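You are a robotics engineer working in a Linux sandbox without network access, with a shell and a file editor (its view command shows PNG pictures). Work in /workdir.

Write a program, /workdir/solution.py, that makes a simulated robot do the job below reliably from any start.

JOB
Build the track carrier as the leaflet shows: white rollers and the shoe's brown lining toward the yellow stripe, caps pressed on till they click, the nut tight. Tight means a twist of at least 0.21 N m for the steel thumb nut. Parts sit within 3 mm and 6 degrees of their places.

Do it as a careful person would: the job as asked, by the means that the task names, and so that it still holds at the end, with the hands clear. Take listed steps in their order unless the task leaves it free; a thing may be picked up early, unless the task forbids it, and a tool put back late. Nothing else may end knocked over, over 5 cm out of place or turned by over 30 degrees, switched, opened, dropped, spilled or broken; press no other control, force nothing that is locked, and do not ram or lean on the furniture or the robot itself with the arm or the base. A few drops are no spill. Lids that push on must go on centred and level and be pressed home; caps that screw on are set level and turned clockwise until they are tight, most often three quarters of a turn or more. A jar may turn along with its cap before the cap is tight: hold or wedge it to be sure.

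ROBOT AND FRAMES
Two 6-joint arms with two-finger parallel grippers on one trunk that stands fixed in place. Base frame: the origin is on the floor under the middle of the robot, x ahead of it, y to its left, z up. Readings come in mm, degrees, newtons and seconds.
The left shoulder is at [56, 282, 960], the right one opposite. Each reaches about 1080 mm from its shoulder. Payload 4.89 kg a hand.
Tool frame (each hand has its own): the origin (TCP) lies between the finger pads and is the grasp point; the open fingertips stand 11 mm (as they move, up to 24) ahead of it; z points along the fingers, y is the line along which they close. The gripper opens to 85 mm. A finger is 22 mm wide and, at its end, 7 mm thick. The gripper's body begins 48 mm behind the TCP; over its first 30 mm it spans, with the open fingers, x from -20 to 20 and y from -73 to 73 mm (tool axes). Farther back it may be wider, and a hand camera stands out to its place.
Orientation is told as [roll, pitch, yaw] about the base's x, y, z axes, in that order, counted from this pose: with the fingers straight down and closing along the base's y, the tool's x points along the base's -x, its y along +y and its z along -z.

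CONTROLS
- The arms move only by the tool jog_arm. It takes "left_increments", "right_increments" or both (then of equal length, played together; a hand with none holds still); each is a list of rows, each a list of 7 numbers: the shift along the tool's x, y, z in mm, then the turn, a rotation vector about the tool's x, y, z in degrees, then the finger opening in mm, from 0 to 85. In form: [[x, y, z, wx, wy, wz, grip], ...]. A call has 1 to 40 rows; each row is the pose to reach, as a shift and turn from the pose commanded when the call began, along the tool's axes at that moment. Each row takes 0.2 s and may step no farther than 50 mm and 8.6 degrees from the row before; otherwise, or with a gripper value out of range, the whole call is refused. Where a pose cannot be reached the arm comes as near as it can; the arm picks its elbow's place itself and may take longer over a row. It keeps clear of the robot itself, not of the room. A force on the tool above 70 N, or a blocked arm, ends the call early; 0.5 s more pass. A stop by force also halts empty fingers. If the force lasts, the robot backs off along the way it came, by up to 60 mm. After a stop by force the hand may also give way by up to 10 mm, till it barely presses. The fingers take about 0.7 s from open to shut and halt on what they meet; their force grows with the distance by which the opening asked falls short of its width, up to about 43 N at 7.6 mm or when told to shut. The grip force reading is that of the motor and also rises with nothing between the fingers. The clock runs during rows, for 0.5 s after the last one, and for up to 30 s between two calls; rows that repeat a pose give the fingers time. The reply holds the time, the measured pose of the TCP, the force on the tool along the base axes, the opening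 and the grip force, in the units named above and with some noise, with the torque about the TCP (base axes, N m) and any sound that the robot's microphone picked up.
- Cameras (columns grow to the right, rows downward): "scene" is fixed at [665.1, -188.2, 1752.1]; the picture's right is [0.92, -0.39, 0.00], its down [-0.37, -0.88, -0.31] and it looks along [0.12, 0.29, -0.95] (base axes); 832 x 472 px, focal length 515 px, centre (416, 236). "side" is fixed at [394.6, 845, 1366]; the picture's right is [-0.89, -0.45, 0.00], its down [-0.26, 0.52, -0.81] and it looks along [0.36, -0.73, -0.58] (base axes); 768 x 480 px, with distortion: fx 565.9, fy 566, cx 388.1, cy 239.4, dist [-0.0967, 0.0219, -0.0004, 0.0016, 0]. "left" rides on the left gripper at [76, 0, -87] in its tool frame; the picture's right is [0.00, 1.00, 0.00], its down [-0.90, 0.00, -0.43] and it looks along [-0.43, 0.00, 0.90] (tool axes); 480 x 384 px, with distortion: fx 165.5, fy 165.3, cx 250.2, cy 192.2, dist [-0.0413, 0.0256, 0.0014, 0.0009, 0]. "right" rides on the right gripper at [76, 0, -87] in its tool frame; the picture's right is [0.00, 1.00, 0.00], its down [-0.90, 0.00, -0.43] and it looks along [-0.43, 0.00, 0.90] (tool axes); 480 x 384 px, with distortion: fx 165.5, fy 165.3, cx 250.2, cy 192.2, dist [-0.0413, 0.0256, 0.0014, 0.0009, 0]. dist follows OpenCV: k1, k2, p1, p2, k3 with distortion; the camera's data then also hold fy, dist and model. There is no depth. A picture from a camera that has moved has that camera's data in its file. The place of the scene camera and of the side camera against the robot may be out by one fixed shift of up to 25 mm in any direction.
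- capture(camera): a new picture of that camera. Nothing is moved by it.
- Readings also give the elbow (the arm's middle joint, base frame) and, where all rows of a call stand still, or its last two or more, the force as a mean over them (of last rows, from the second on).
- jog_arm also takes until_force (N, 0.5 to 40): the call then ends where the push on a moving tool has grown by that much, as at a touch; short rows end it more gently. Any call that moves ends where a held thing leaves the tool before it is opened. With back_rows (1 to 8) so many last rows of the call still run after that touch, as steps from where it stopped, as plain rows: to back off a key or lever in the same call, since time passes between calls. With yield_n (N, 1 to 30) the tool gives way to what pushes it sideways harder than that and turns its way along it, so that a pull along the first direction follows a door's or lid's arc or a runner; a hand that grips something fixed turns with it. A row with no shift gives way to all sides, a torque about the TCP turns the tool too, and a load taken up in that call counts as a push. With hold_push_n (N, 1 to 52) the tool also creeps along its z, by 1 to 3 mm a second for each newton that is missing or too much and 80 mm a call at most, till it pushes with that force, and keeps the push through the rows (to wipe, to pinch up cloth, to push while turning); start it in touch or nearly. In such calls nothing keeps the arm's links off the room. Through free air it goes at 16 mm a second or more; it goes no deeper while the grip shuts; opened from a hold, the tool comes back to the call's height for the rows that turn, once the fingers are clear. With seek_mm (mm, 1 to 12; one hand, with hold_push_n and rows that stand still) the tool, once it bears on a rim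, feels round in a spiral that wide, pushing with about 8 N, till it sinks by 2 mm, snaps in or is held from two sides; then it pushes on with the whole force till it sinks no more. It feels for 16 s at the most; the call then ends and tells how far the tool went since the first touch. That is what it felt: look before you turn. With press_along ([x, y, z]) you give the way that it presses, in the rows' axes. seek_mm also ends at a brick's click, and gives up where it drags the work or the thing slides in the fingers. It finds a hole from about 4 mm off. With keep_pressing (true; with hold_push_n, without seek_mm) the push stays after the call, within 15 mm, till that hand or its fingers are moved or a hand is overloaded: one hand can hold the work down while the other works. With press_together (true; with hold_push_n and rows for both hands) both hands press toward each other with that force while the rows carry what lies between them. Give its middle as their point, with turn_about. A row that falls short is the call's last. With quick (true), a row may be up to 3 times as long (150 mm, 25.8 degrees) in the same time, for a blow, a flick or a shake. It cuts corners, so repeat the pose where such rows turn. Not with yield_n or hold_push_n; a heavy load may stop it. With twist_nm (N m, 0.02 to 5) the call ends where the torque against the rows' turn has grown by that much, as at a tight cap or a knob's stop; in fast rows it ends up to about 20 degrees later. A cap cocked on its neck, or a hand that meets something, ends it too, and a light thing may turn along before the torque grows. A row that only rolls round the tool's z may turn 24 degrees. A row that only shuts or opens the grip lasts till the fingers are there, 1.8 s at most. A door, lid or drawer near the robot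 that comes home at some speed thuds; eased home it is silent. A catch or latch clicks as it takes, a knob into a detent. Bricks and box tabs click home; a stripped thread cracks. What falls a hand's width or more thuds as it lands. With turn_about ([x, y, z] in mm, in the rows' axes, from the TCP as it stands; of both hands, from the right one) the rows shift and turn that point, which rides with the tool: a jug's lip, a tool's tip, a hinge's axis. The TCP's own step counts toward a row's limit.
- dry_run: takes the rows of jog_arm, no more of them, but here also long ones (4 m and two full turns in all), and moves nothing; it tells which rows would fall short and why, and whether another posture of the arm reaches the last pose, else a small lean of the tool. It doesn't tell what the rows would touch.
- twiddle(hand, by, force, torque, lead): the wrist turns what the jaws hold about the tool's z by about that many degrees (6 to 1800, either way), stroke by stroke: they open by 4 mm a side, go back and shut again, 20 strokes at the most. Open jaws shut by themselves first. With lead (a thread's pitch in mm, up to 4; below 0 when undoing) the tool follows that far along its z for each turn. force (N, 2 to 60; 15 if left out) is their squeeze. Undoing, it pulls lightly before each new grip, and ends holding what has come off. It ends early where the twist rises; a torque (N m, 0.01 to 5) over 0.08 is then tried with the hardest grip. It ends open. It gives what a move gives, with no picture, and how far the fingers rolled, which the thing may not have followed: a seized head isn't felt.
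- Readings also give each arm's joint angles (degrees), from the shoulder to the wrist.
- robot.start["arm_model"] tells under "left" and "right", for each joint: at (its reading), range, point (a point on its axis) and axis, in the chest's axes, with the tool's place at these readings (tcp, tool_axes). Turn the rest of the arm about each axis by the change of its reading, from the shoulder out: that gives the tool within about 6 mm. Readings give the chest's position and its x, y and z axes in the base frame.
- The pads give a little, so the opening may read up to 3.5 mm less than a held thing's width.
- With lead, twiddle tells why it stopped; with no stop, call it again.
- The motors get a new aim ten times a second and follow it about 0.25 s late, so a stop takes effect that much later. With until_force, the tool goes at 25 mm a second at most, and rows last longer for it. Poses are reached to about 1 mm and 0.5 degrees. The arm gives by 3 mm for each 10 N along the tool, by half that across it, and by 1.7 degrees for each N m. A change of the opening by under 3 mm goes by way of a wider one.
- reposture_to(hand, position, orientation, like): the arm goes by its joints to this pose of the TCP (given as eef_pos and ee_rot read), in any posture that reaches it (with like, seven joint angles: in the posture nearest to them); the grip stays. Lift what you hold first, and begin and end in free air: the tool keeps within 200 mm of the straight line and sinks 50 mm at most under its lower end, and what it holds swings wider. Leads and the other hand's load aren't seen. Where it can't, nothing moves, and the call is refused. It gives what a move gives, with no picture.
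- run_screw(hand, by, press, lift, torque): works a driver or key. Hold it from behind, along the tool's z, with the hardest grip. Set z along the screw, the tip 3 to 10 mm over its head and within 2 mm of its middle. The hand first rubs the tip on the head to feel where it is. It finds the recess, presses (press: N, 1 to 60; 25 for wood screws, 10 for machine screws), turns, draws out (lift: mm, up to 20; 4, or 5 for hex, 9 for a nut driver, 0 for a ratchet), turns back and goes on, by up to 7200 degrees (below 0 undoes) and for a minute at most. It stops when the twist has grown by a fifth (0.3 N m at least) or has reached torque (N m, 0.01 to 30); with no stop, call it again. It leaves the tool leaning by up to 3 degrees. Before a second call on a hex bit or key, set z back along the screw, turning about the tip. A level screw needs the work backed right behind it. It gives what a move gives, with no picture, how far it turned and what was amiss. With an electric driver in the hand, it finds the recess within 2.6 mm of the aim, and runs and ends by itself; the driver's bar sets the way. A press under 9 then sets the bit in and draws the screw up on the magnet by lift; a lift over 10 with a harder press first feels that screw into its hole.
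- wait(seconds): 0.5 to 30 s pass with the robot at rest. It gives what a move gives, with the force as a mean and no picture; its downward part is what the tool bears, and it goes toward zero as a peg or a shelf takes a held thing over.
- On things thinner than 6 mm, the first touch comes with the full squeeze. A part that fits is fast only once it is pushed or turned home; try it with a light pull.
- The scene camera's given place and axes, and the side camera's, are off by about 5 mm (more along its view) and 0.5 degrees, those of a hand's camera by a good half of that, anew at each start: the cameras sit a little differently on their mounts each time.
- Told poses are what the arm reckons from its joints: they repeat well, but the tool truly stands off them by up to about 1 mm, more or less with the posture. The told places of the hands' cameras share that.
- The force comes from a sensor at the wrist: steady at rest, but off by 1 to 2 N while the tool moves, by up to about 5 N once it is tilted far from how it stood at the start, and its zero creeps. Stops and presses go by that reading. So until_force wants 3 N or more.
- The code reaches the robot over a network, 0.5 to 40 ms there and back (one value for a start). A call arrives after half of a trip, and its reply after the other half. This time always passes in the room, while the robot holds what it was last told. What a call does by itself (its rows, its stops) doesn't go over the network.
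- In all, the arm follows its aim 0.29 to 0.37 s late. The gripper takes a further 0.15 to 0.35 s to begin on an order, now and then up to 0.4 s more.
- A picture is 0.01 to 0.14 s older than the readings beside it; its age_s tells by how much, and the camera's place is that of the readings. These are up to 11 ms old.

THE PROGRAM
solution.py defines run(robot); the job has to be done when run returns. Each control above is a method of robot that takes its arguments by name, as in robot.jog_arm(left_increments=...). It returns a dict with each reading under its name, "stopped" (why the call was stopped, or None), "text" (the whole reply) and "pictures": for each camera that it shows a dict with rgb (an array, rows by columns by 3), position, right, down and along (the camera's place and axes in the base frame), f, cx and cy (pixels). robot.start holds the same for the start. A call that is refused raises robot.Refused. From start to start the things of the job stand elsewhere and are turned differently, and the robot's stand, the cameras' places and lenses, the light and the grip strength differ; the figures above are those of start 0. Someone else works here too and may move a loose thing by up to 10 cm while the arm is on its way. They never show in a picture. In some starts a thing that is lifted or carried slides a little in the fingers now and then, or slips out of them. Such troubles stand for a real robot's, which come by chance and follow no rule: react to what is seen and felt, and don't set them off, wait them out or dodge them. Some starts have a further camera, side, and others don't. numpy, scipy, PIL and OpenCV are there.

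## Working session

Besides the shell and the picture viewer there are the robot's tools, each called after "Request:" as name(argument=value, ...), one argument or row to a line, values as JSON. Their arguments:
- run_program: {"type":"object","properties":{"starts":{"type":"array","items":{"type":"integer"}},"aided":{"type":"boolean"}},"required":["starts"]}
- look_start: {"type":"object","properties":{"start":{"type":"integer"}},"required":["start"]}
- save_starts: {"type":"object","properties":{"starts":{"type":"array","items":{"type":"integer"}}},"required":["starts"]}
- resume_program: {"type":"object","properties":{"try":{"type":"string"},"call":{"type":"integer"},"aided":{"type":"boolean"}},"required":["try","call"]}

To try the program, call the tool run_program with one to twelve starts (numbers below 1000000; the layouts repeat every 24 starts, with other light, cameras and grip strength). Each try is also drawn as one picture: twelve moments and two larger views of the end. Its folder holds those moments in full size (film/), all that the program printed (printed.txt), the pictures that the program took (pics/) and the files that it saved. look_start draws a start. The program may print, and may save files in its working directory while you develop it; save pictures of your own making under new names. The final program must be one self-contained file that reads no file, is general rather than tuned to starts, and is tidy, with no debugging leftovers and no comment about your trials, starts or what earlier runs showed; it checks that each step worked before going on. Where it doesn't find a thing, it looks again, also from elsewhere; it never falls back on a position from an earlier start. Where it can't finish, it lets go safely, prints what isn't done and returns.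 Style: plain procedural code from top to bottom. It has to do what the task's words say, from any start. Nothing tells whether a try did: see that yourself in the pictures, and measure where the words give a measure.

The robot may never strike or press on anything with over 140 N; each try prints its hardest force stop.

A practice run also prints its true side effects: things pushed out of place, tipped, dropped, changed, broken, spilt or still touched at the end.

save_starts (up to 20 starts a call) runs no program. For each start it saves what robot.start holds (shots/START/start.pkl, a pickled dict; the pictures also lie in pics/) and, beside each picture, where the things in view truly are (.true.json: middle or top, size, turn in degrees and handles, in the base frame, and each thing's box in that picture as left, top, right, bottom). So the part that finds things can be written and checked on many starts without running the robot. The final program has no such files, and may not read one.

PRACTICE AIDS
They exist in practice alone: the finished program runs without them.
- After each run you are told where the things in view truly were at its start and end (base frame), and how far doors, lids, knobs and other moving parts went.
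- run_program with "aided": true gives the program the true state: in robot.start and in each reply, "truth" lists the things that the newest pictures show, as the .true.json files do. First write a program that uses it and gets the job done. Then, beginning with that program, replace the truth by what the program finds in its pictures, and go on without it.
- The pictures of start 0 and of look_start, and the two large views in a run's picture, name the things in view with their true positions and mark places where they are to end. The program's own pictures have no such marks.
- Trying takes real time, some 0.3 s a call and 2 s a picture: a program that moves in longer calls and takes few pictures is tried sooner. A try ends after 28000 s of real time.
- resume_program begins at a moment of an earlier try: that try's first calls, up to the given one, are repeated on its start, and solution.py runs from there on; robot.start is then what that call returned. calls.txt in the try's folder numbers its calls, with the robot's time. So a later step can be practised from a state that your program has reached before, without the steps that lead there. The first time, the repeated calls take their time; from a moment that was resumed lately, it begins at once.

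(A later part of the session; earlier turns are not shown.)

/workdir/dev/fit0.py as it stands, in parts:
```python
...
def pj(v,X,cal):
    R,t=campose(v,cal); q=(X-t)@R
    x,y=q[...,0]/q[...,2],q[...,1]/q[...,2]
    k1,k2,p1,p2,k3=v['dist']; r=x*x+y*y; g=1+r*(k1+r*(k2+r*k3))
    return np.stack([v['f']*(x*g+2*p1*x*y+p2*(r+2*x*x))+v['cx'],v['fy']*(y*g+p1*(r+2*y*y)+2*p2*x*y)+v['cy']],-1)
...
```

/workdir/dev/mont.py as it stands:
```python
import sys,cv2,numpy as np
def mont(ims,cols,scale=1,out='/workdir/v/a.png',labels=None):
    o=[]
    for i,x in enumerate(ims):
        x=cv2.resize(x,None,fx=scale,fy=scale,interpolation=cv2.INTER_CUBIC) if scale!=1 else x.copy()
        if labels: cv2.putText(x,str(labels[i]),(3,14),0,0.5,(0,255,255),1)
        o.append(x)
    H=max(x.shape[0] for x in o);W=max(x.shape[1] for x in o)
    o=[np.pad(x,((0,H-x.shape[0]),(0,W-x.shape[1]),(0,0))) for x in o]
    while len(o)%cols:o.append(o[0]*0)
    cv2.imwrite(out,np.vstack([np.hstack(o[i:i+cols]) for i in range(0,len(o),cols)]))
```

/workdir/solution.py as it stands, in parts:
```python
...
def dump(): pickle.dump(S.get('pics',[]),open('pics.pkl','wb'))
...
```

Request:
run_program(
  starts=[13],
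)

```text
start 13: the program ran to its end; ended at 63 s after 47 calls; force stops 0; side effects: none; picture: runs/005_start13/film.png
truly, at the start (base frame, mm): carrier deck middle [744.0, 49.0, 773.0], turned 91.0 degrees; grooved steel roller middle [703.0, 227.0, 748.0], turned -156.0 degrees; grooved steel roller middle [612.0, 356.0, 748.0], turned 113.0 degrees; white roller middle [910.0, 168.0, 748.0], turned 113.0 degrees; white roller middle [865.0, 399.0, 756.0], turned 119.0 degrees; green spring middle [864.0, 109.0, 752.0], turned -77.0 degrees; green spring middle [851.0, -150.0, 760.0], turned 40.0 degrees; belt shoe middle [625.0, 170.0, 747.0], turned -98.0 degrees; red axle cap middle [628.0, -183.0, 747.0], turned 122.0 degrees; red axle cap middle [900.0, -214.0, 747.0], turned 108.0 degrees; red axle cap middle [602.0, -62.0, 747.0], turned 177.0 degrees; red axle cap middle [813.0, -188.0, 755.0], turned 25.0 degrees; steel thumb nut middle [786.0, -107.0, 755.0], turned -76.0 degrees; kit board middle [818.0, 351.0, 744.0], turned -89.0 degrees; kit board middle [775.0, -160.0, 744.0], turned -90.0 degrees
truly, at the end (base frame, mm): carrier deck middle [744.0, 49.0, 773.0], turned 91.0 degrees; grooved steel roller middle [703.0, 227.0, 748.0], turned -156.0 degrees; grooved steel roller middle [612.0, 356.0, 748.0], turned 113.0 degrees; white roller middle [910.0, 168.0, 748.0], turned 113.0 degrees; white roller middle [865.0, 399.0, 756.0], turned 119.0 degrees; green spring middle [864.0, 109.0, 752.0], turned -77.0 degrees; green spring middle [851.0, -150.0, 760.0], turned 40.0 degrees; belt shoe middle [625.0, 170.0, 747.0], turned -98.0 degrees; red axle cap middle [628.0, -183.0, 747.0], turned 122.0 degrees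; red axle cap middle [900.0, -214.0, 747.0], turned 108.0 degrees; red axle cap middle [602.0, -62.0, 747.0], turned 177.0 degrees; red axle cap middle [813.0, -188.0, 755.0], turned 25.0 degrees; steel thumb nut middle [786.0, -107.0, 755.0], turned -76.0 degrees; kit board middle [818.0, 351.0, 744.0], turned -89.0 degrees; leaflet middle [1105.0, -13.0, 873.0], turned -94.0 degrees; kit board middle [775.0, -160.0, 744.0], turned -90.0 degrees
```

```bash
cd /workdir; cat runs/*start13/log.txt | cut -c1-700
```

```text
[850. 150. 900.] err [-0.5  0.   0.1] [0.  0.1 0. ] None
[850. 150. 900.] err [-0.3  0.5  0.1] [-0.1 -0.1  0.1] None
axis 0
[850.3 150.  900. ] err [-0.6  0.5  0.1] [-0.1 -0.1  0.1] None
[850.6 150.  900. ] err [-0.1 -0.2  0.2] [-0.1 -0.1  0.1] None
[850.9 150.  900. ] err [-0.4 -0.1  0.3] [-0.1 -0.1  0.1] None
[851.2 150.  900. ] err [-0.7 -0.1  0.2] [-0.1 -0.1  0.1] None
[851.5 150.  900. ] err [-0.1  0.2  0.3] [-0.1 -0.1  0.1] None
[850.9 150.  900. ] err [-0.4  0.2  0. ] [-0.1 -0.1  0.1] None
[850.3 150.  900. ] err [0.2 0.2 0.2] [-0.1 -0.1  0.1] None
[850. 150. 900.] err [0.5 0.2 0.1] [-0.1 -0.1  0.1] None
axis 1
[850.  150.3 900. ] err [ 0.5 -0.1  0.1] [-0.1 -0.1  0.1] None
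[850.  150.6 900. ] err [0.1 0.2 0.3] [-0.1 -0.1  0.1] None
[850.  150.9 900. ] err [ 0.1 -0.2  0.4] [-0.1 -0.1  0.1] None
[850.  151.2 900. ] err [ 0.1 -0.5  0.3] [-0.1 -0.1  0.1] None
[850.  151.5 900. ] err [-0.1  0.5  0.5] [-0.1 -0.1  0.1] None
[850.  150.9 900. ] err [ 0.3 -0.1  0.5] [-0.1 -0.1  0.1] None
[850.  150.3 900. ] err [0.3 0.5 0.4] [-0.1 -0.1  0.1] None
[850. 150. 900.] err [0.4 0.1 0.4] [-0.1 -0.1  0.1] None
axis 2
[850.  150.  900.3] err [0.4 0.1 0. ] [-0.1 -0.1  0.1] None
[850.  150.  900.6] err [ 0.4  0.1 -0.3] [-0.1 -0.1  0.1] None
[850.  150.  900.9] err [0.2 0.  0.5] [-0.1 -0.1  0.1] None
[850.  150.  901.2] err [0.2 0.  0.1] [-0.1 -0.1  0.1] None
[850.  150.  901.5] err [ 0.2  0.  -0.2] [-0.1 -0.1  0.1] None
[850.  150.  900.9] err [0.2 0.  0.4] [-0.1 -0.1  0.1] None
[850.  150.  900.3] err [ 0.3 -0.1  0.1] [-0.1 -0.1  0.1] None
[850. 150. 900.] err [ 0.3 -0.1  0.4] [-0.1 -0.1  0.1] None
from afar
[850. 150. 900.] err [-0.5  0.1  0.2] [-0.1 -0.1  0.1] None
[850. 150. 900.] err [-0.2 -0.1  0.1] [-0.1 -0.   0.1] None
[850. 150. 900.] err [-0.3  0.   0.7] [ 0.  -0.1  0.1] None
[850. 150. 900.] err [ 0.  -1.   0.8] [-0.1 -0.1  0.1] None
[850. 150. 900.] err [-0.5  0.   0.1] [-0.1 -0.1  0.1] None
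[850. 150. 900.] err [-0.3  0.   0.1] [-0.1 -0.1  0.1] None
[850. 150. 900.] err [ 0.1 -0.1  0.2] [-0.1 -0.1  0.1] None
[850. 150. 900.] err [ 0.1 -0.1  0.3] [-0.1 -0.1  0.1] None
[850. 150. 900.] err [-0.1 -0.2  0.4] [-0.1 -0.1  0.1] None
[850. 150. 900.] err [-0.1 -0.4  0.3] [-0.1 -0.1  0.1] None
[850. 150. 900.] err [-0.1 -0.4  0.3] [-0.1 -0.1  0.1] None
slow descent
[850. 150. 900.] err [-0.1 -0.3  0.8] [-0.1 -0.1  0.1] None
[850. 150. 900.] err [ 0.1 -0.2  0.5] [-0.1 -0.1  0.1] None
[850. 150. 900.] err [ 0.2 -0.2  0.6] [-0.1 -0.1  0.1] None
[850. 150. 900.] err [-0.3  0.   0.4] [-0.1 -0.1  0.1] None
dither
[850. 150. 900.] err [-0.2 -0.3  0.6] [-0.1 -0.1  0.1] None
[850. 150. 900.] err [ 0.1 -0.2  0.3] [-0.1 -0.1  0.1] None
[850. 150. 900.] err [ 0.1 -0.1  0.6] [-0.1 -0.1  0.1] None
[850. 150. 900.] err [-0.1 -0.2  0.3] [-0.1 -0.1  0.1] None
{'stopped': None, 'text': 'every row is in reach', 'every row is in reach': '', 'pictures': {}}
{'stopped': None, 'text': 'left hand would fall short: row 1 (row 1: joint 3 at its end (1 is at the shoulder); short by 224.0 mm and 0.0 degrees; no clear posture reaches the last pose from here)', 'left hand would fall short': 'row 1 (row 1: joint 3 at its end (1 is at the shoulder); short by 224.0 mm and 0.0 degrees; no clear posture reaches the last pose from here)', 'pictures': {}}
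```

```bash
cd /workdir; cat > dev/p1_motion.py <<'E'
"""Builds the track carrier: rollers, caps, springs, shoe and thumb nut, in the leaflet's order.

Lengths are in mm and angles in degrees, in the base frame unless said otherwise.
A hand's pose is [x, y, z, yaw, lean, roll]; a lean above zero lowers the camera's side.
"""
import itertools

import cv2
import numpy as np
from scipy import ndimage
from scipy.optimize import least_squares
from scipy.spatial.transform import Rotation

UP = np.array([0.0, 0.0, 1.0])
FINGERS_DOWN = np.diag([-1.0, 1.0, -1.0])
SHOULDER = {"left": np.array([60.0, 420.0, 960.0]), "right": np.array([60.0, -420.0, 960.0])}
WRIST_OFFSET = {"left": 134.0, "right": -134.0}
PARKED = {"left": (640.0, 450.0, 990.0, 0.0, 0.0, 0.0), "right": (620.0, -520.0, 990.0, 0.0, 0.0, 0.0)}
CAMERA_AXES = Rotation.from_euler("zy", [90.0, -25.55], degrees=True).as_matrix()
CAMERA_PLACE = np.array([76.0, 0.0, -86.5])
BENCH = 740.0
TRAVEL = 870.0
OPEN = 85.0

state = {}


# ---------------------------------------------------------------- geometry

def unit(v):
    return v / np.maximum(np.linalg.norm(v, axis=-1, keepdims=True), 1e-9)


def turn(axis, degrees):
    return Rotation.from_rotvec(np.asarray(axis, float) * degrees, degrees=True).as_matrix()


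def wrap(degrees):
    return (degrees + 180.0) % 360.0 - 180.0


def bearing(v):
    return float(np.degrees(np.arctan2(v[1], v[0])))


def tool_axes(yaw, lean=0.0, roll=0.0):
    return Rotation.from_euler("xyz", [roll, -lean, yaw], degrees=True).as_matrix() @ FINGERS_DOWN


def fingertip(opening):
    """How far the fingertips stand ahead of the TCP."""
    return float(np.interp(opening, [0, 17, 28, 40, 50, 60, 72, 85], [24.2, 24.4, 23.9, 22.8, 21.3, 19.2, 15.9, 11.0]))


def heading(hand, point):
    """The way the arm points when its wrist is over this point."""
    d = np.asarray(point[:2], float) - SHOULDER[hand][:2]
    return bearing(d) + float(np.degrees(np.arcsin(WRIST_OFFSET[hand] / max(np.linalg.norm(d), 200.0))))


def reachable(hand, pose, stretch=798.0):
    """Whether the arm takes this pose clear of its joints' ends, with its wrist well above the bench."""
    axes = tool_axes(*pose[3:])
    wrist = np.asarray(pose[:3]) - 242.0 * axes[:, 2]
    way = heading(hand, wrist)
    across = np.array([-np.sin(np.radians(way)), np.cos(np.radians(way)), 0.0])
    link = unit(np.cross(axes[:, 2], across))
    forearm_end = wrist - 100.0 * link
    span = forearm_end - SHOULDER[hand]
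    span -= across * (span @ across)
    last_joint = np.degrees(np.arctan2(np.cross(-axes[:, 0], link) @ axes[:, 2], -axes[:, 0] @ link))
    return bool(np.linalg.norm(span) < stretch and abs(axes[:, 2] @ across) < 0.87 and abs(last_joint) < 160.0
                and abs(pose[3] - way) < 170.0 and min(wrist[2], forearm_end[2]) > BENCH + 125.0)


def leaned_to_reach(hand, pose):
    """The same place, with the fingers leaning away from the robot no more than reaching it takes."""
    pose = np.array(pose, float)
    for _ in range(30):
        if reachable(hand, pose):
            break
        off = np.radians(heading(hand, pose) - pose[3])
        pose[4:] += 1.5 * np.array([np.cos(off), np.sin(off)])
    return pose


# ---------------------------------------------------------------- motion

def act(name, **arguments):
    reply = getattr(state["robot"], name)(**arguments)
    if "left_eef_pos" in reply:
        state["reply"] = reply
    return reply


def reading(hand, name):
    return np.array(state["reply"][hand + "_" + name], float)


def measured(hand):
    roll, pitch, yaw = reading(hand, "ee_rot")
    known = state[hand].get("pose", np.zeros(6))[3]
    return np.array([*reading(hand, "eef_pos"), known + wrap(yaw - known), -pitch, roll])


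def rows_to(hand, poses, grip):
    start = state[hand]["pose"]
    axes = tool_axes(*start[3:])
    return [[float(v) for v in (*(axes.T @ (pose[:3] - start[:3])),
                                *Rotation.from_matrix(axes.T @ tool_axes(*pose[3:])).as_rotvec(degrees=True), grip)]
            for pose in poses]


def move(hand, *goals, grip=None, step=40.0, hold=0, **options):
    """Moves through the goals in straight lines. Returns why it was stopped, or None."""
    arm = state[hand]
    if grip is not None:
        arm["grip"] = float(grip)
    poses, last = [], arm["pose"]
    for goal in goals or [last]:
        goal = np.array(goal, float)
        count = int(max(1, np.ceil(np.linalg.norm((goal - last)[:3]) / step), np.ceil(np.abs(goal - last)[3:].sum() / 8.3)))
        poses += [last + (goal - last) * (i + 1) / count for i in range(count)]
        last = goal
    poses += [last] * hold
    while poses:
        count = sum(1 for _ in itertools.takewhile(lambda p: np.abs(p - arm["pose"])[3:].sum() < 170.0, poses[:40]))
        batch, poses = poses[:count], poses[count:]
        reply = act("jog_arm", **{hand + "_increments": rows_to(hand, batch, arm["grip"])}, **options)
        arm["pose"] = batch[-1]
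        if reply["stopped"] or options.get("hold_push_n"):
            arm["pose"] = measured(hand)
            return reply["stopped"]
    return None


def shifted(pose, dx=0.0, dy=0.0, dz=0.0):
    return np.asarray(pose, float) + [dx, dy, dz, 0.0, 0.0, 0.0]


def at_height(pose, z):
    return shifted(pose, dz=z - pose[2])


def travel(hand, goal, grip=None, height=TRAVEL, **options):
    """Rises, goes over everything on the bench, and comes down to the goal."""
    start, goal = state[hand]["pose"], np.array(goal, float)
    way = [at_height(start, max(start[2], height)), at_height(goal, max(goal[2], height)), goal]
    return move(hand, *way, grip=grip, **options)


def park(hand):
    if np.abs(state[hand]["pose"] - PARKED[hand]).max() > 5.0:
        travel(hand, PARKED[hand], grip=OPEN)


# ---------------------------------------------------------------- cameras

def look(hand):
    """A picture of a hand's camera, with the tool's pose at that moment."""
    picture = act("capture", camera=hand)["pictures"][hand]
    told = Rotation.from_matrix(np.array([picture["right"], picture["down"], picture["along"]]).T).as_matrix()
    axes = told @ CAMERA_AXES.T
    view = {"hand": hand, "rgb": picture["rgb"].astype(np.float32), "axes": axes,
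            "tcp": np.asarray(picture["position"], float) - axes @ CAMERA_PLACE,
            "pose": measured(hand), "opening": float(reading(hand, "opening")),
            "focal": np.array([picture["f"], picture.get("fy", picture["f"])]),
            "centre": np.array([picture["cx"], picture["cy"]]), "dist": np.array(picture.get("dist", np.zeros(5)), float)}
    return view
E
cat > dev/collect.py <<'E'

import pickle
def run(robot):
    state.update(robot=robot,reply=robot.start,left={'grip':85.},right={'grip':85.})
    for h in ('left','right'): state[h]['pose']=measured(h)
    D=[]; T={}
    def upd(r):
        t=r.get('truth',[]); t=t['things'] if isinstance(t,dict) else t
        return t
    def snap(h,tag):
        v=look(h); v['rgb']=v['rgb'].astype(np.uint8); D.append((tag,v,state['truth']))
    oa=globals()['act']
    def act2(name,**k):
        r=oa(name,**k)
        if name=='capture': state['truth']=upd(r)
        return r
    globals()['act']=act2
    things=upd(robot.start)
    def views(h,t):
        c=np.array(t['centre'])
        yaw=heading(h,c); A=turn(UP,yaw)
        for i,(dx,dy) in enumerate(((35,45),(35,-45),(-15,0))):
            p=leaned_to_reach(h,[*(c+A@[dx,dy,0])[:2],835,yaw,0,0])
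            (travel if i==0 else move)(h,p,grip=85)
            snap(h,('part',t['name'],t['centre'],i))
    park('left')
    for x,y,g in ((720,-280,85),(900,-280,85),(880,-40,85),(720,-40,85),(720,-420,30),(720,-420,85)):
        move('right',leaned_to_reach('right',[x,y,930,0,0,0]),grip=g,hold=3 if y==-420 else 0); snap('right',('survey',) if y!=-420 else ('finger',))
    for t in things:
        if t['name'] not in ('carrier deck','kit board','leaflet') and t['centre'][1]<-40: views('right',t)
    park('right')
    for x,y in ((720,460),(900,460),(900,200),(720,200)):
        move('left',leaned_to_reach('left',[x,y,930,0,0,0])); snap('left',('survey',))
    c=np.array([t for t in things if t['name']=='carrier deck'][0]['centre']); yaw=heading('left',c)
    for dy,lean,g in ((-130,0,85),(-60,0,30),(0,25,30),(60,0,85),(130,0,85)):
        p=leaned_to_reach('left',[c[0],c[1],845,yaw+dy,lean,0]); move('left',p,grip=g,hold=1); snap('left',('deck',))
    for t in things:
        if t['name'] not in ('carrier deck','kit board','leaflet') and t['centre'][1]>=-40: views('left',t)
    pickle.dump(D,open('views.pkl','wb'))
E
cat dev/p1_motion.py dev/collect.py > solution.py
```

```text
(no output)
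```

Request:
run_program(
  starts=[25,27,28,30,39,43,46,47],
  aided=true,
)

```text
start 25: the program ran to its end; ended at 106 s after 104 calls; force stops 0; side effects: none; picture: runs/006_start25/film.png
truly, at the start (base frame, mm): carrier deck middle [885.0, 194.0, 773.0], turned -162.0 degrees; grooved steel roller middle [671.0, 245.0, 748.0], turned 53.0 degrees; grooved steel roller middle [896.0, 325.0, 748.0], turned 12.0 degrees; white roller middle [933.0, 524.0, 748.0], turned -32.0 degrees; white roller middle [616.0, 387.0, 748.0], turned -164.0 degrees; green spring middle [850.0, -58.0, 760.0], turned -49.0 degrees; green spring middle [739.0, 218.0, 752.0], turned -5.0 degrees; belt shoe middle [652.0, 65.0, 747.0], turned -41.0 degrees; red axle cap middle [852.0, -215.0, 747.0], turned -118.0 degrees; red axle cap middle [679.0, -28.0, 747.0], turned 108.0 degrees; red axle cap middle [907.0, -155.0, 747.0], turned 83.0 degrees; red axle cap middle [745.0, -195.0, 747.0], turned -160.0 degrees; steel thumb nut middle [945.0, 50.0, 752.0], turned -99.0 degrees; kit board middle [859.0, 3.0, 744.0], turned -89.0 degrees; kit board middle [775.0, 390.0, 744.0], turned -90.0 degrees
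truly, at the end (base frame, mm): carrier deck middle [885.0, 194.0, 773.0], turned -162.0 degrees; grooved steel roller middle [671.0, 245.0, 748.0], turned 53.0 degrees; grooved steel roller middle [896.0, 325.0, 748.0], turned 12.0 degrees; white roller middle [933.0, 524.0, 748.0], turned -32.0 degrees; white roller middle [616.0, 387.0, 748.0], turned -164.0 degrees; green spring middle [900.0, 8.0, 760.0], turned -49.0 degrees; green spring middle [739.0, 218.0, 752.0], turned -5.0 degrees; belt shoe middle [652.0, 65.0, 747.0], turned -41.0 degrees; red axle cap middle [852.0, -215.0, 747.0], turned -118.0 degrees; red axle cap middle [679.0, -28.0, 747.0], turned 108.0 degrees; red axle cap middle [907.0, -155.0, 747.0], turned 83.0 degrees; red axle cap middle [745.0, -195.0, 747.0], turned -160.0 degrees; steel thumb nut middle [945.0, 50.0, 752.0], turned -99.0 degrees; kit board middle [859.0, 3.0, 744.0], turned -89.0 degrees; leaflet middle [1140.0, 165.0, 873.0], turned -85.0 degrees; blue sensor carton middle [695.0, -740.0, 749.0], turned -6.0 degrees

start 27: the program ran to its end; ended at 109 s after 104 calls; force stops 0; side effects: none; picture: runs/006_start27/film.png
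truly, at the start (base frame, mm): carrier deck middle [902.0, 162.0, 773.0], turned -118.0 degrees; grooved steel roller middle [965.0, 346.0, 753.0], turned 154.0 degrees; grooved steel roller middle [694.0, 195.0, 748.0], turned 91.0 degrees; white roller middle [831.0, 504.0, 753.0], turned 155.0 degrees; white roller middle [735.0, 514.0, 748.0], turned 53.0 degrees; green spring middle [685.0, 80.0, 752.0], turned 63.0 degrees; green spring middle [759.0, 172.0, 752.0], turned 128.0 degrees; belt shoe middle [686.0, 354.0, 747.0], turned -136.0 degrees; red axle cap middle [772.0, -161.0, 755.0], turned -14.0 degrees; red axle cap middle [674.0, -13.0, 747.0], turned -179.0 degrees; red axle cap middle [932.0, -218.0, 747.0], turned 160.0 degrees; red axle cap middle [965.0, -30.0, 747.0], turned 173.0 degrees; steel thumb nut middle [652.0, -170.0, 747.0], turned 116.0 degrees; kit board middle [825.0, -110.0, 744.0], turned -90.0 degrees; kit board middle [881.0, 406.0, 744.0], turned -97.0 degrees
truly, at the end (base frame, mm): carrier deck middle [902.0, 162.0, 773.0], turned -118.0 degrees; grooved steel roller middle [965.0, 346.0, 753.0], turned 154.0 degrees; grooved steel roller middle [694.0, 195.0, 748.0], turned 91.0 degrees; white roller middle [831.0, 504.0, 753.0], turned 155.0 degrees; white roller middle [735.0, 514.0, 748.0], turned 53.0 degrees; green spring middle [685.0, 80.0, 752.0], turned 63.0 degrees; green spring middle [759.0, 172.0, 752.0], turned 128.0 degrees; belt shoe middle [686.0, 354.0, 747.0], turned -136.0 degrees; red axle cap middle [772.0, -161.0, 755.0], turned -14.0 degrees; red axle cap middle [674.0, -13.0, 747.0], turned -179.0 degrees; red axle cap middle [932.0, -218.0, 747.0], turned 160.0 degrees; red axle cap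 middle [965.0, -30.0, 747.0], turned 173.0 degrees; steel thumb nut middle [652.0, -170.0, 747.0], turned 116.0 degrees; kit board middle [825.0, -110.0, 744.0], turned -90.0 degrees; leaflet middle [1197.0, 111.0, 873.0], turned -85.0 degrees; blue sensor carton middle [745.0, -740.0, 749.0], turned -6.0 degrees

start 28: the program ran to its end; ended at 106 s after 104 calls; force stops 0; side effects: none; picture: runs/006_start28/film.png
truly, at the start (base frame, mm): carrier deck middle [767.0, 99.0, 773.0], turned -83.0 degrees; grooved steel roller middle [652.0, 185.0, 748.0], turned -118.0 degrees; grooved steel roller middle [912.0, 191.0, 748.0], turned -29.0 degrees; white roller middle [732.0, 408.0, 756.0], turned -47.0 degrees; white roller middle [912.0, 463.0, 748.0], turned 23.0 degrees; green spring middle [665.0, -312.0, 752.0], turned 51.0 degrees; green spring middle [891.0, -37.0, 752.0], turned 89.0 degrees; belt shoe middle [625.0, 7.0, 747.0], turned 153.0 degrees; red axle cap middle [865.0, -131.0, 748.0], turned 90.0 degrees; red axle cap middle [666.0, -67.0, 747.0], turned 180.0 degrees; red axle cap middle [850.0, -77.0, 755.0], turned 51.0 degrees; red axle cap middle [907.0, -118.0, 747.0], turned 66.0 degrees; steel thumb nut middle [920.0, -207.0, 747.0], turned -67.0 degrees; kit board middle [748.0, 336.0, 744.0], turned -71.0 degrees; kit board middle [772.0, -154.0, 744.0], turned -89.0 degrees
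truly, at the end (base frame, mm): carrier deck middle [804.0, 61.0, 773.0], turned -83.0 degrees; grooved steel roller middle [652.0, 185.0, 748.0], turned -118.0 degrees; grooved steel roller middle [912.0, 191.0, 748.0], turned -29.0 degrees; white roller middle [732.0, 408.0, 756.0], turned -47.0 degrees; white roller middle [912.0, 463.0, 748.0], turned 23.0 degrees; green spring middle [665.0, -312.0, 752.0], turned 51.0 degrees; green spring middle [891.0, -37.0, 752.0], turned 89.0 degrees; belt shoe middle [625.0, 7.0, 747.0], turned 153.0 degrees; red axle cap middle [865.0, -131.0, 748.0], turned 90.0 degrees; red axle cap middle [666.0, -67.0, 747.0], turned 180.0 degrees; red axle cap middle [850.0, -77.0, 755.0], turned 51.0 degrees; red axle cap middle [907.0, -118.0, 747.0], turned 66.0 degrees; steel thumb nut middle [920.0, -207.0, 747.0], turned -67.0 degrees; kit board middle [772.0, -154.0, 744.0], turned -89.0 degrees; kit board middle [748.0, 336.0, 744.0], turned -71.0 degrees; blue sensor carton middle [695.0, -790.0, 749.0], turned -6.0 degrees

start 30: the program ran to its end; ended at 103 s after 104 calls; force stops 0; side effects: none; picture: runs/006_start30/film.png
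truly, at the start (base frame, mm): carrier deck middle [794.0, 109.0, 773.0], turned -90.0 degrees; grooved steel roller middle [662.0, 323.0, 748.0], turned -109.0 degrees; grooved steel roller middle [757.0, 257.0, 748.0], turned 110.0 degrees; white roller middle [816.0, 546.0, 748.0], turned 151.0 degrees; white roller middle [627.0, 212.0, 748.0], turned 34.0 degrees; green spring middle [661.0, -138.0, 752.0], turned 124.0 degrees; green spring middle [815.0, 267.0, 752.0], turned 100.0 degrees; belt shoe middle [898.0, 247.0, 747.0], turned -101.0 degrees; red axle cap middle [648.0, 142.0, 747.0], turned -129.0 degrees; red axle cap middle [911.0, 30.0, 747.0], turned 141.0 degrees; red axle cap middle [851.0, -239.0, 747.0], turned -117.0 degrees; red axle cap middle [801.0, -276.0, 747.0], turned 159.0 degrees; steel thumb nut middle [700.0, -259.0, 747.0], turned -175.0 degrees; kit board middle [801.0, -131.0, 744.0], turned -87.0 degrees; kit board middle [775.0, 390.0, 744.0], turned -90.0 degrees
truly, at the end (base frame, mm): carrier deck middle [794.0, 109.0, 773.0], turned -90.0 degrees; grooved steel roller middle [662.0, 323.0, 748.0], turned -109.0 degrees; grooved steel roller middle [757.0, 257.0, 748.0], turned 110.0 degrees; white roller middle [816.0, 546.0, 748.0], turned 151.0 degrees; white roller middle [627.0, 212.0, 748.0], turned 34.0 degrees; green spring middle [661.0, -138.0, 752.0], turned 124.0 degrees; green spring middle [815.0, 267.0, 752.0], turned 100.0 degrees; belt shoe middle [898.0, 247.0, 747.0], turned -101.0 degrees; red axle cap middle [648.0, 142.0, 747.0], turned -129.0 degrees; red axle cap middle [911.0, 30.0, 747.0], turned 141.0 degrees; red axle cap middle [851.0, -239.0, 747.0], turned -117.0 degrees; red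 axle cap middle [801.0, -276.0, 747.0], turned 159.0 degrees; steel thumb nut middle [700.0, -259.0, 747.0], turned -175.0 degrees; kit board middle [801.0, -131.0, 744.0], turned -87.0 degrees; leaflet middle [1108.0, 149.0, 873.0], turned -107.0 degrees; blue sensor carton middle [695.0, -740.0, 749.0], turned -6.0 degrees

start 39: the program ran to its end; ended at 104 s after 104 calls; force stops 0; side effects: none; picture: runs/006_start39/film.png
truly, at the start (base frame, mm): carrier deck middle [793.0, 134.0, 773.0], turned -90.0 degrees; grooved steel roller middle [704.0, 313.0, 754.0], turned -118.0 degrees; grooved steel roller middle [892.0, 173.0, 748.0], turned 170.0 degrees; white roller middle [633.0, 292.0, 748.0], turned -144.0 degrees; white roller middle [892.0, 249.0, 748.0], turned 50.0 degrees; green spring middle [684.0, 235.0, 752.0], turned -14.0 degrees; green spring middle [898.0, -157.0, 752.0], turned 143.0 degrees; belt shoe middle [689.0, 80.0, 747.0], turned -90.0 degrees; red axle cap middle [891.0, 63.0, 747.0], turned 19.0 degrees; red axle cap middle [851.0, -94.0, 755.0], turned -34.0 degrees; red axle cap middle [694.0, -253.0, 747.0], turned -175.0 degrees; red axle cap middle [667.0, -82.0, 747.0], turned -86.0 degrees; steel thumb nut middle [775.0, -30.0, 755.0], turned 135.0 degrees; kit board middle [781.0, -94.0, 744.0], turned -100.0 degrees; kit board middle [786.0, 361.0, 744.0], turned -82.0 degrees
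truly, at the end (base frame, mm): carrier deck middle [793.0, 134.0, 773.0], turned -90.0 degrees; grooved steel roller middle [704.0, 313.0, 754.0], turned -118.0 degrees; grooved steel roller middle [892.0, 173.0, 748.0], turned 170.0 degrees; white roller middle [633.0, 292.0, 748.0], turned -144.0 degrees; white roller middle [892.0, 249.0, 748.0], turned 50.0 degrees; green spring middle [684.0, 235.0, 752.0], turned -14.0 degrees; green spring middle [898.0, -157.0, 752.0], turned 143.0 degrees; belt shoe middle [689.0, 80.0, 747.0], turned -90.0 degrees; red axle cap middle [891.0, 63.0, 747.0], turned 19.0 degrees; red axle cap middle [851.0, -94.0, 755.0], turned -34.0 degrees; red axle cap middle [694.0, -253.0, 747.0], turned -175.0 degrees; red axle cap middle [667.0, -82.0, 747.0], turned -86.0 degrees; steel thumb nut middle [775.0, -30.0, 755.0], turned 135.0 degrees; kit board middle [781.0, -94.0, 744.0], turned -100.0 degrees; blue sensor carton middle [695.0, -740.0, 749.0], turned -6.0 degrees; leaflet middle [1093.0, 133.0, 873.0], turned -75.0 degrees

start 43: the program ran to its end; ended at 104 s after 104 calls; force stops 0; side effects: none; picture: runs/006_start43/film.png
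truly, at the start (base frame, mm): carrier deck middle [888.0, 80.0, 773.0], turned 32.0 degrees; grooved steel roller middle [809.0, 338.0, 756.0], turned 180.0 degrees; grooved steel roller middle [939.0, 387.0, 748.0], turned -32.0 degrees; white roller middle [875.0, 433.0, 748.0], turned 173.0 degrees; white roller middle [910.0, 272.0, 748.0], turned -177.0 degrees; green spring middle [940.0, -215.0, 748.0], turned -92.0 degrees; green spring middle [887.0, -206.0, 760.0], turned 89.0 degrees; belt shoe middle [690.0, 170.0, 747.0], turned 27.0 degrees; red axle cap middle [996.0, -212.0, 747.0], turned 36.0 degrees; red axle cap middle [642.0, -88.0, 747.0], turned -1.0 degrees; red axle cap middle [724.0, -3.0, 747.0], turned -96.0 degrees; red axle cap middle [980.0, -80.0, 747.0], turned 148.0 degrees; steel thumb nut middle [792.0, -69.0, 755.0], turned -156.0 degrees; kit board middle [746.0, 324.0, 744.0], turned -91.0 degrees; kit board middle [835.0, -140.0, 744.0], turned -90.0 degrees
truly, at the end (base frame, mm): carrier deck middle [888.0, 80.0, 773.0], turned 32.0 degrees; grooved steel roller middle [809.0, 338.0, 756.0], turned 180.0 degrees; grooved steel roller middle [939.0, 387.0, 748.0], turned -32.0 degrees; white roller middle [875.0, 433.0, 748.0], turned 173.0 degrees; white roller middle [910.0, 272.0, 748.0], turned -177.0 degrees; green spring middle [940.0, -215.0, 748.0], turned -92.0 degrees; green spring middle [887.0, -206.0, 760.0], turned 89.0 degrees; belt shoe middle [690.0, 170.0, 747.0], turned 27.0 degrees; red axle cap middle [996.0, -212.0, 747.0], turned 36.0 degrees; red axle cap middle [642.0, -88.0, 747.0], turned -1.0 degrees; red axle cap middle [724.0, -3.0, 747.0], turned -96.0 degrees; red axle cap middle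 [980.0, -80.0, 747.0], turned 148.0 degrees; steel thumb nut middle [792.0, -69.0, 755.0], turned -156.0 degrees; kit board middle [835.0, -140.0, 744.0], turned -90.0 degrees; kit board middle [746.0, 324.0, 744.0], turned -91.0 degrees; blue sensor carton middle [745.0, -790.0, 749.0], turned -6.0 degrees

start 46: the program ran to its end; ended at 103 s after 104 calls; force stops 0; side effects: none; picture: runs/006_start46/film.png
truly, at the start (base frame, mm): carrier deck middle [835.0, 156.0, 773.0], turned 91.0 degrees; grooved steel roller middle [611.0, 364.0, 756.0], turned 71.0 degrees; grooved steel roller middle [742.0, 570.0, 748.0], turned -180.0 degrees; white roller middle [873.0, 531.0, 748.0], turned -80.0 degrees; white roller middle [702.0, 236.0, 748.0], turned -52.0 degrees; green spring middle [662.0, -87.0, 752.0], turned 180.0 degrees; green spring middle [929.0, 43.0, 752.0], turned -143.0 degrees; belt shoe middle [672.0, 127.0, 747.0], turned -96.0 degrees; red axle cap middle [604.0, 16.0, 747.0], turned -38.0 degrees; red axle cap middle [838.0, -133.0, 755.0], turned -9.0 degrees; red axle cap middle [694.0, -187.0, 747.0], turned 170.0 degrees; red axle cap middle [889.0, -216.0, 747.0], turned -170.0 degrees; steel thumb nut middle [686.0, -15.0, 751.0], turned 99.0 degrees; kit board middle [772.0, -71.0, 744.0], turned -91.0 degrees; kit board middle [688.0, 426.0, 744.0], turned -97.0 degrees
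truly, at the end (base frame, mm): carrier deck middle [835.0, 156.0, 773.0], turned 91.0 degrees; grooved steel roller middle [611.0, 364.0, 756.0], turned 71.0 degrees; grooved steel roller middle [742.0, 570.0, 748.0], turned -180.0 degrees; white roller middle [873.0, 531.0, 748.0], turned -80.0 degrees; white roller middle [702.0, 236.0, 748.0], turned -52.0 degrees; green spring middle [662.0, -87.0, 752.0], turned 180.0 degrees; green spring middle [929.0, 43.0, 752.0], turned -143.0 degrees; belt shoe middle [672.0, 127.0, 747.0], turned -96.0 degrees; red axle cap middle [604.0, 16.0, 747.0], turned -38.0 degrees; red axle cap middle [838.0, -133.0, 755.0], turned -9.0 degrees; red axle cap middle [694.0, -187.0, 747.0], turned 170.0 degrees; red axle cap middle [889.0, -216.0, 747.0], turned -170.0 degrees; steel thumb nut middle [686.0, -15.0, 751.0], turned 99.0 degrees; kit board middle [772.0, -71.0, 744.0], turned -91.0 degrees; blue sensor carton middle [695.0, -690.0, 749.0], turned -6.0 degrees; yellow bracket carton middle [800.0, -690.0, 749.0], turned 7.0 degrees

start 47: the program ran to its end; ended at 106 s after 104 calls; force stops 0; side effects: none; picture: runs/006_start47/film.png
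truly, at the start (base frame, mm): carrier deck middle [834.0, 49.0, 773.0], turned -29.0 degrees; grooved steel roller middle [747.0, 292.0, 756.0], turned 153.0 degrees; grooved steel roller middle [854.0, 227.0, 756.0], turned 42.0 degrees; white roller middle [647.0, 229.0, 748.0], turned -169.0 degrees; white roller middle [738.0, 427.0, 748.0], turned -106.0 degrees; green spring middle [601.0, 169.0, 752.0], turned -122.0 degrees; green spring middle [882.0, -227.0, 752.0], turned 114.0 degrees; belt shoe middle [666.0, 32.0, 747.0], turned -73.0 degrees; red axle cap middle [757.0, -219.0, 755.0], turned -53.0 degrees; red axle cap middle [627.0, -113.0, 747.0], turned 89.0 degrees; red axle cap middle [1006.0, -41.0, 747.0], turned -106.0 degrees; red axle cap middle [866.0, -106.0, 747.0], turned -166.0 degrees; steel thumb nut middle [599.0, 1.0, 747.0], turned 145.0 degrees; kit board middle [805.0, 287.0, 744.0], turned -68.0 degrees; kit board middle [759.0, -154.0, 744.0], turned -91.0 degrees
truly, at the end (base frame, mm): carrier deck middle [834.0, 49.0, 773.0], turned -29.0 degrees; grooved steel roller middle [747.0, 292.0, 756.0], turned 153.0 degrees; grooved steel roller middle [854.0, 227.0, 756.0], turned 42.0 degrees; white roller middle [647.0, 229.0, 748.0], turned -169.0 degrees; white roller middle [738.0, 427.0, 748.0], turned -106.0 degrees; green spring middle [601.0, 169.0, 752.0], turned -122.0 degrees; green spring middle [882.0, -227.0, 752.0], turned 114.0 degrees; belt shoe middle [666.0, 32.0, 747.0], turned -73.0 degrees; red axle cap middle [757.0, -219.0, 755.0], turned -53.0 degrees; red axle cap middle [627.0, -113.0, 747.0], turned 89.0 degrees; red axle cap middle [1006.0, -41.0, 747.0], turned -106.0 degrees; red axle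 cap middle [866.0, -106.0, 747.0], turned -166.0 degrees; steel thumb nut middle [599.0, 1.0, 747.0], turned 145.0 degrees; kit board middle [759.0, -154.0, 744.0], turned -91.0 degrees; kit board middle [805.0, 287.0, 744.0], turned -68.0 degrees; blue sensor carton middle [695.0, -790.0, 749.0], turned -6.0 degrees
```

```bash
cd /workdir/dev; python3 -c "
from mont import *
import pickle
o=[];L=[]
for s in (25,27,28,30,39,43,46,47):
  D=pickle.load(open(f'../runs/006_start{s}/views.pkl','rb'))
  S=[v for t,v,_ in D if t[0]=='survey']
  o+=[S[2]['rgb'][:290,:,::-1],S[6]['rgb'][:290,:,::-1]];L+=[s,s]
mont(o,4,1,labels=L)
"
cat > t2.py <<'E'
from mont import *
import pickle
exec(open('p1_motion.py').read())
from fit0 import pj
def P(v,X):
    w=dict(R=v['axes'],p=v['tcp'],f=v['focal'][0],fy=v['focal'][1],cx=v['centre'][0],cy=v['centre'][1],dist=v['dist'])
    return pj(w,np.array(X,float),np.zeros(6))
o=[];L=[]
for s in (25,27,28,30,39,43,46,47):
  D=pickle.load(open(f'../runs/006_start{s}/views.pkl','rb'))
  for t,v,tr in D:
    if t[0]!='part': continue
    m=[x for x in tr if x['name']==t[1] and x['centre']==t[2]]
    if m and (m[0]['tilt']>5 or (s in(30,39) and 'nut' in t[1]) or (s==47 and 'groo' in t[1])):
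        u=P(v,t[2]).astype(int); o.append(v['rgb'][u[1]-32:u[1]+32,u[0]-32:u[0]+32,::-1]); L.append(f"{s} {m[0]['tilt']}")
mont(o,9,3.2,'../v/b.png',labels=L)
E
python3 t2.py
```

```text
(no output)
```

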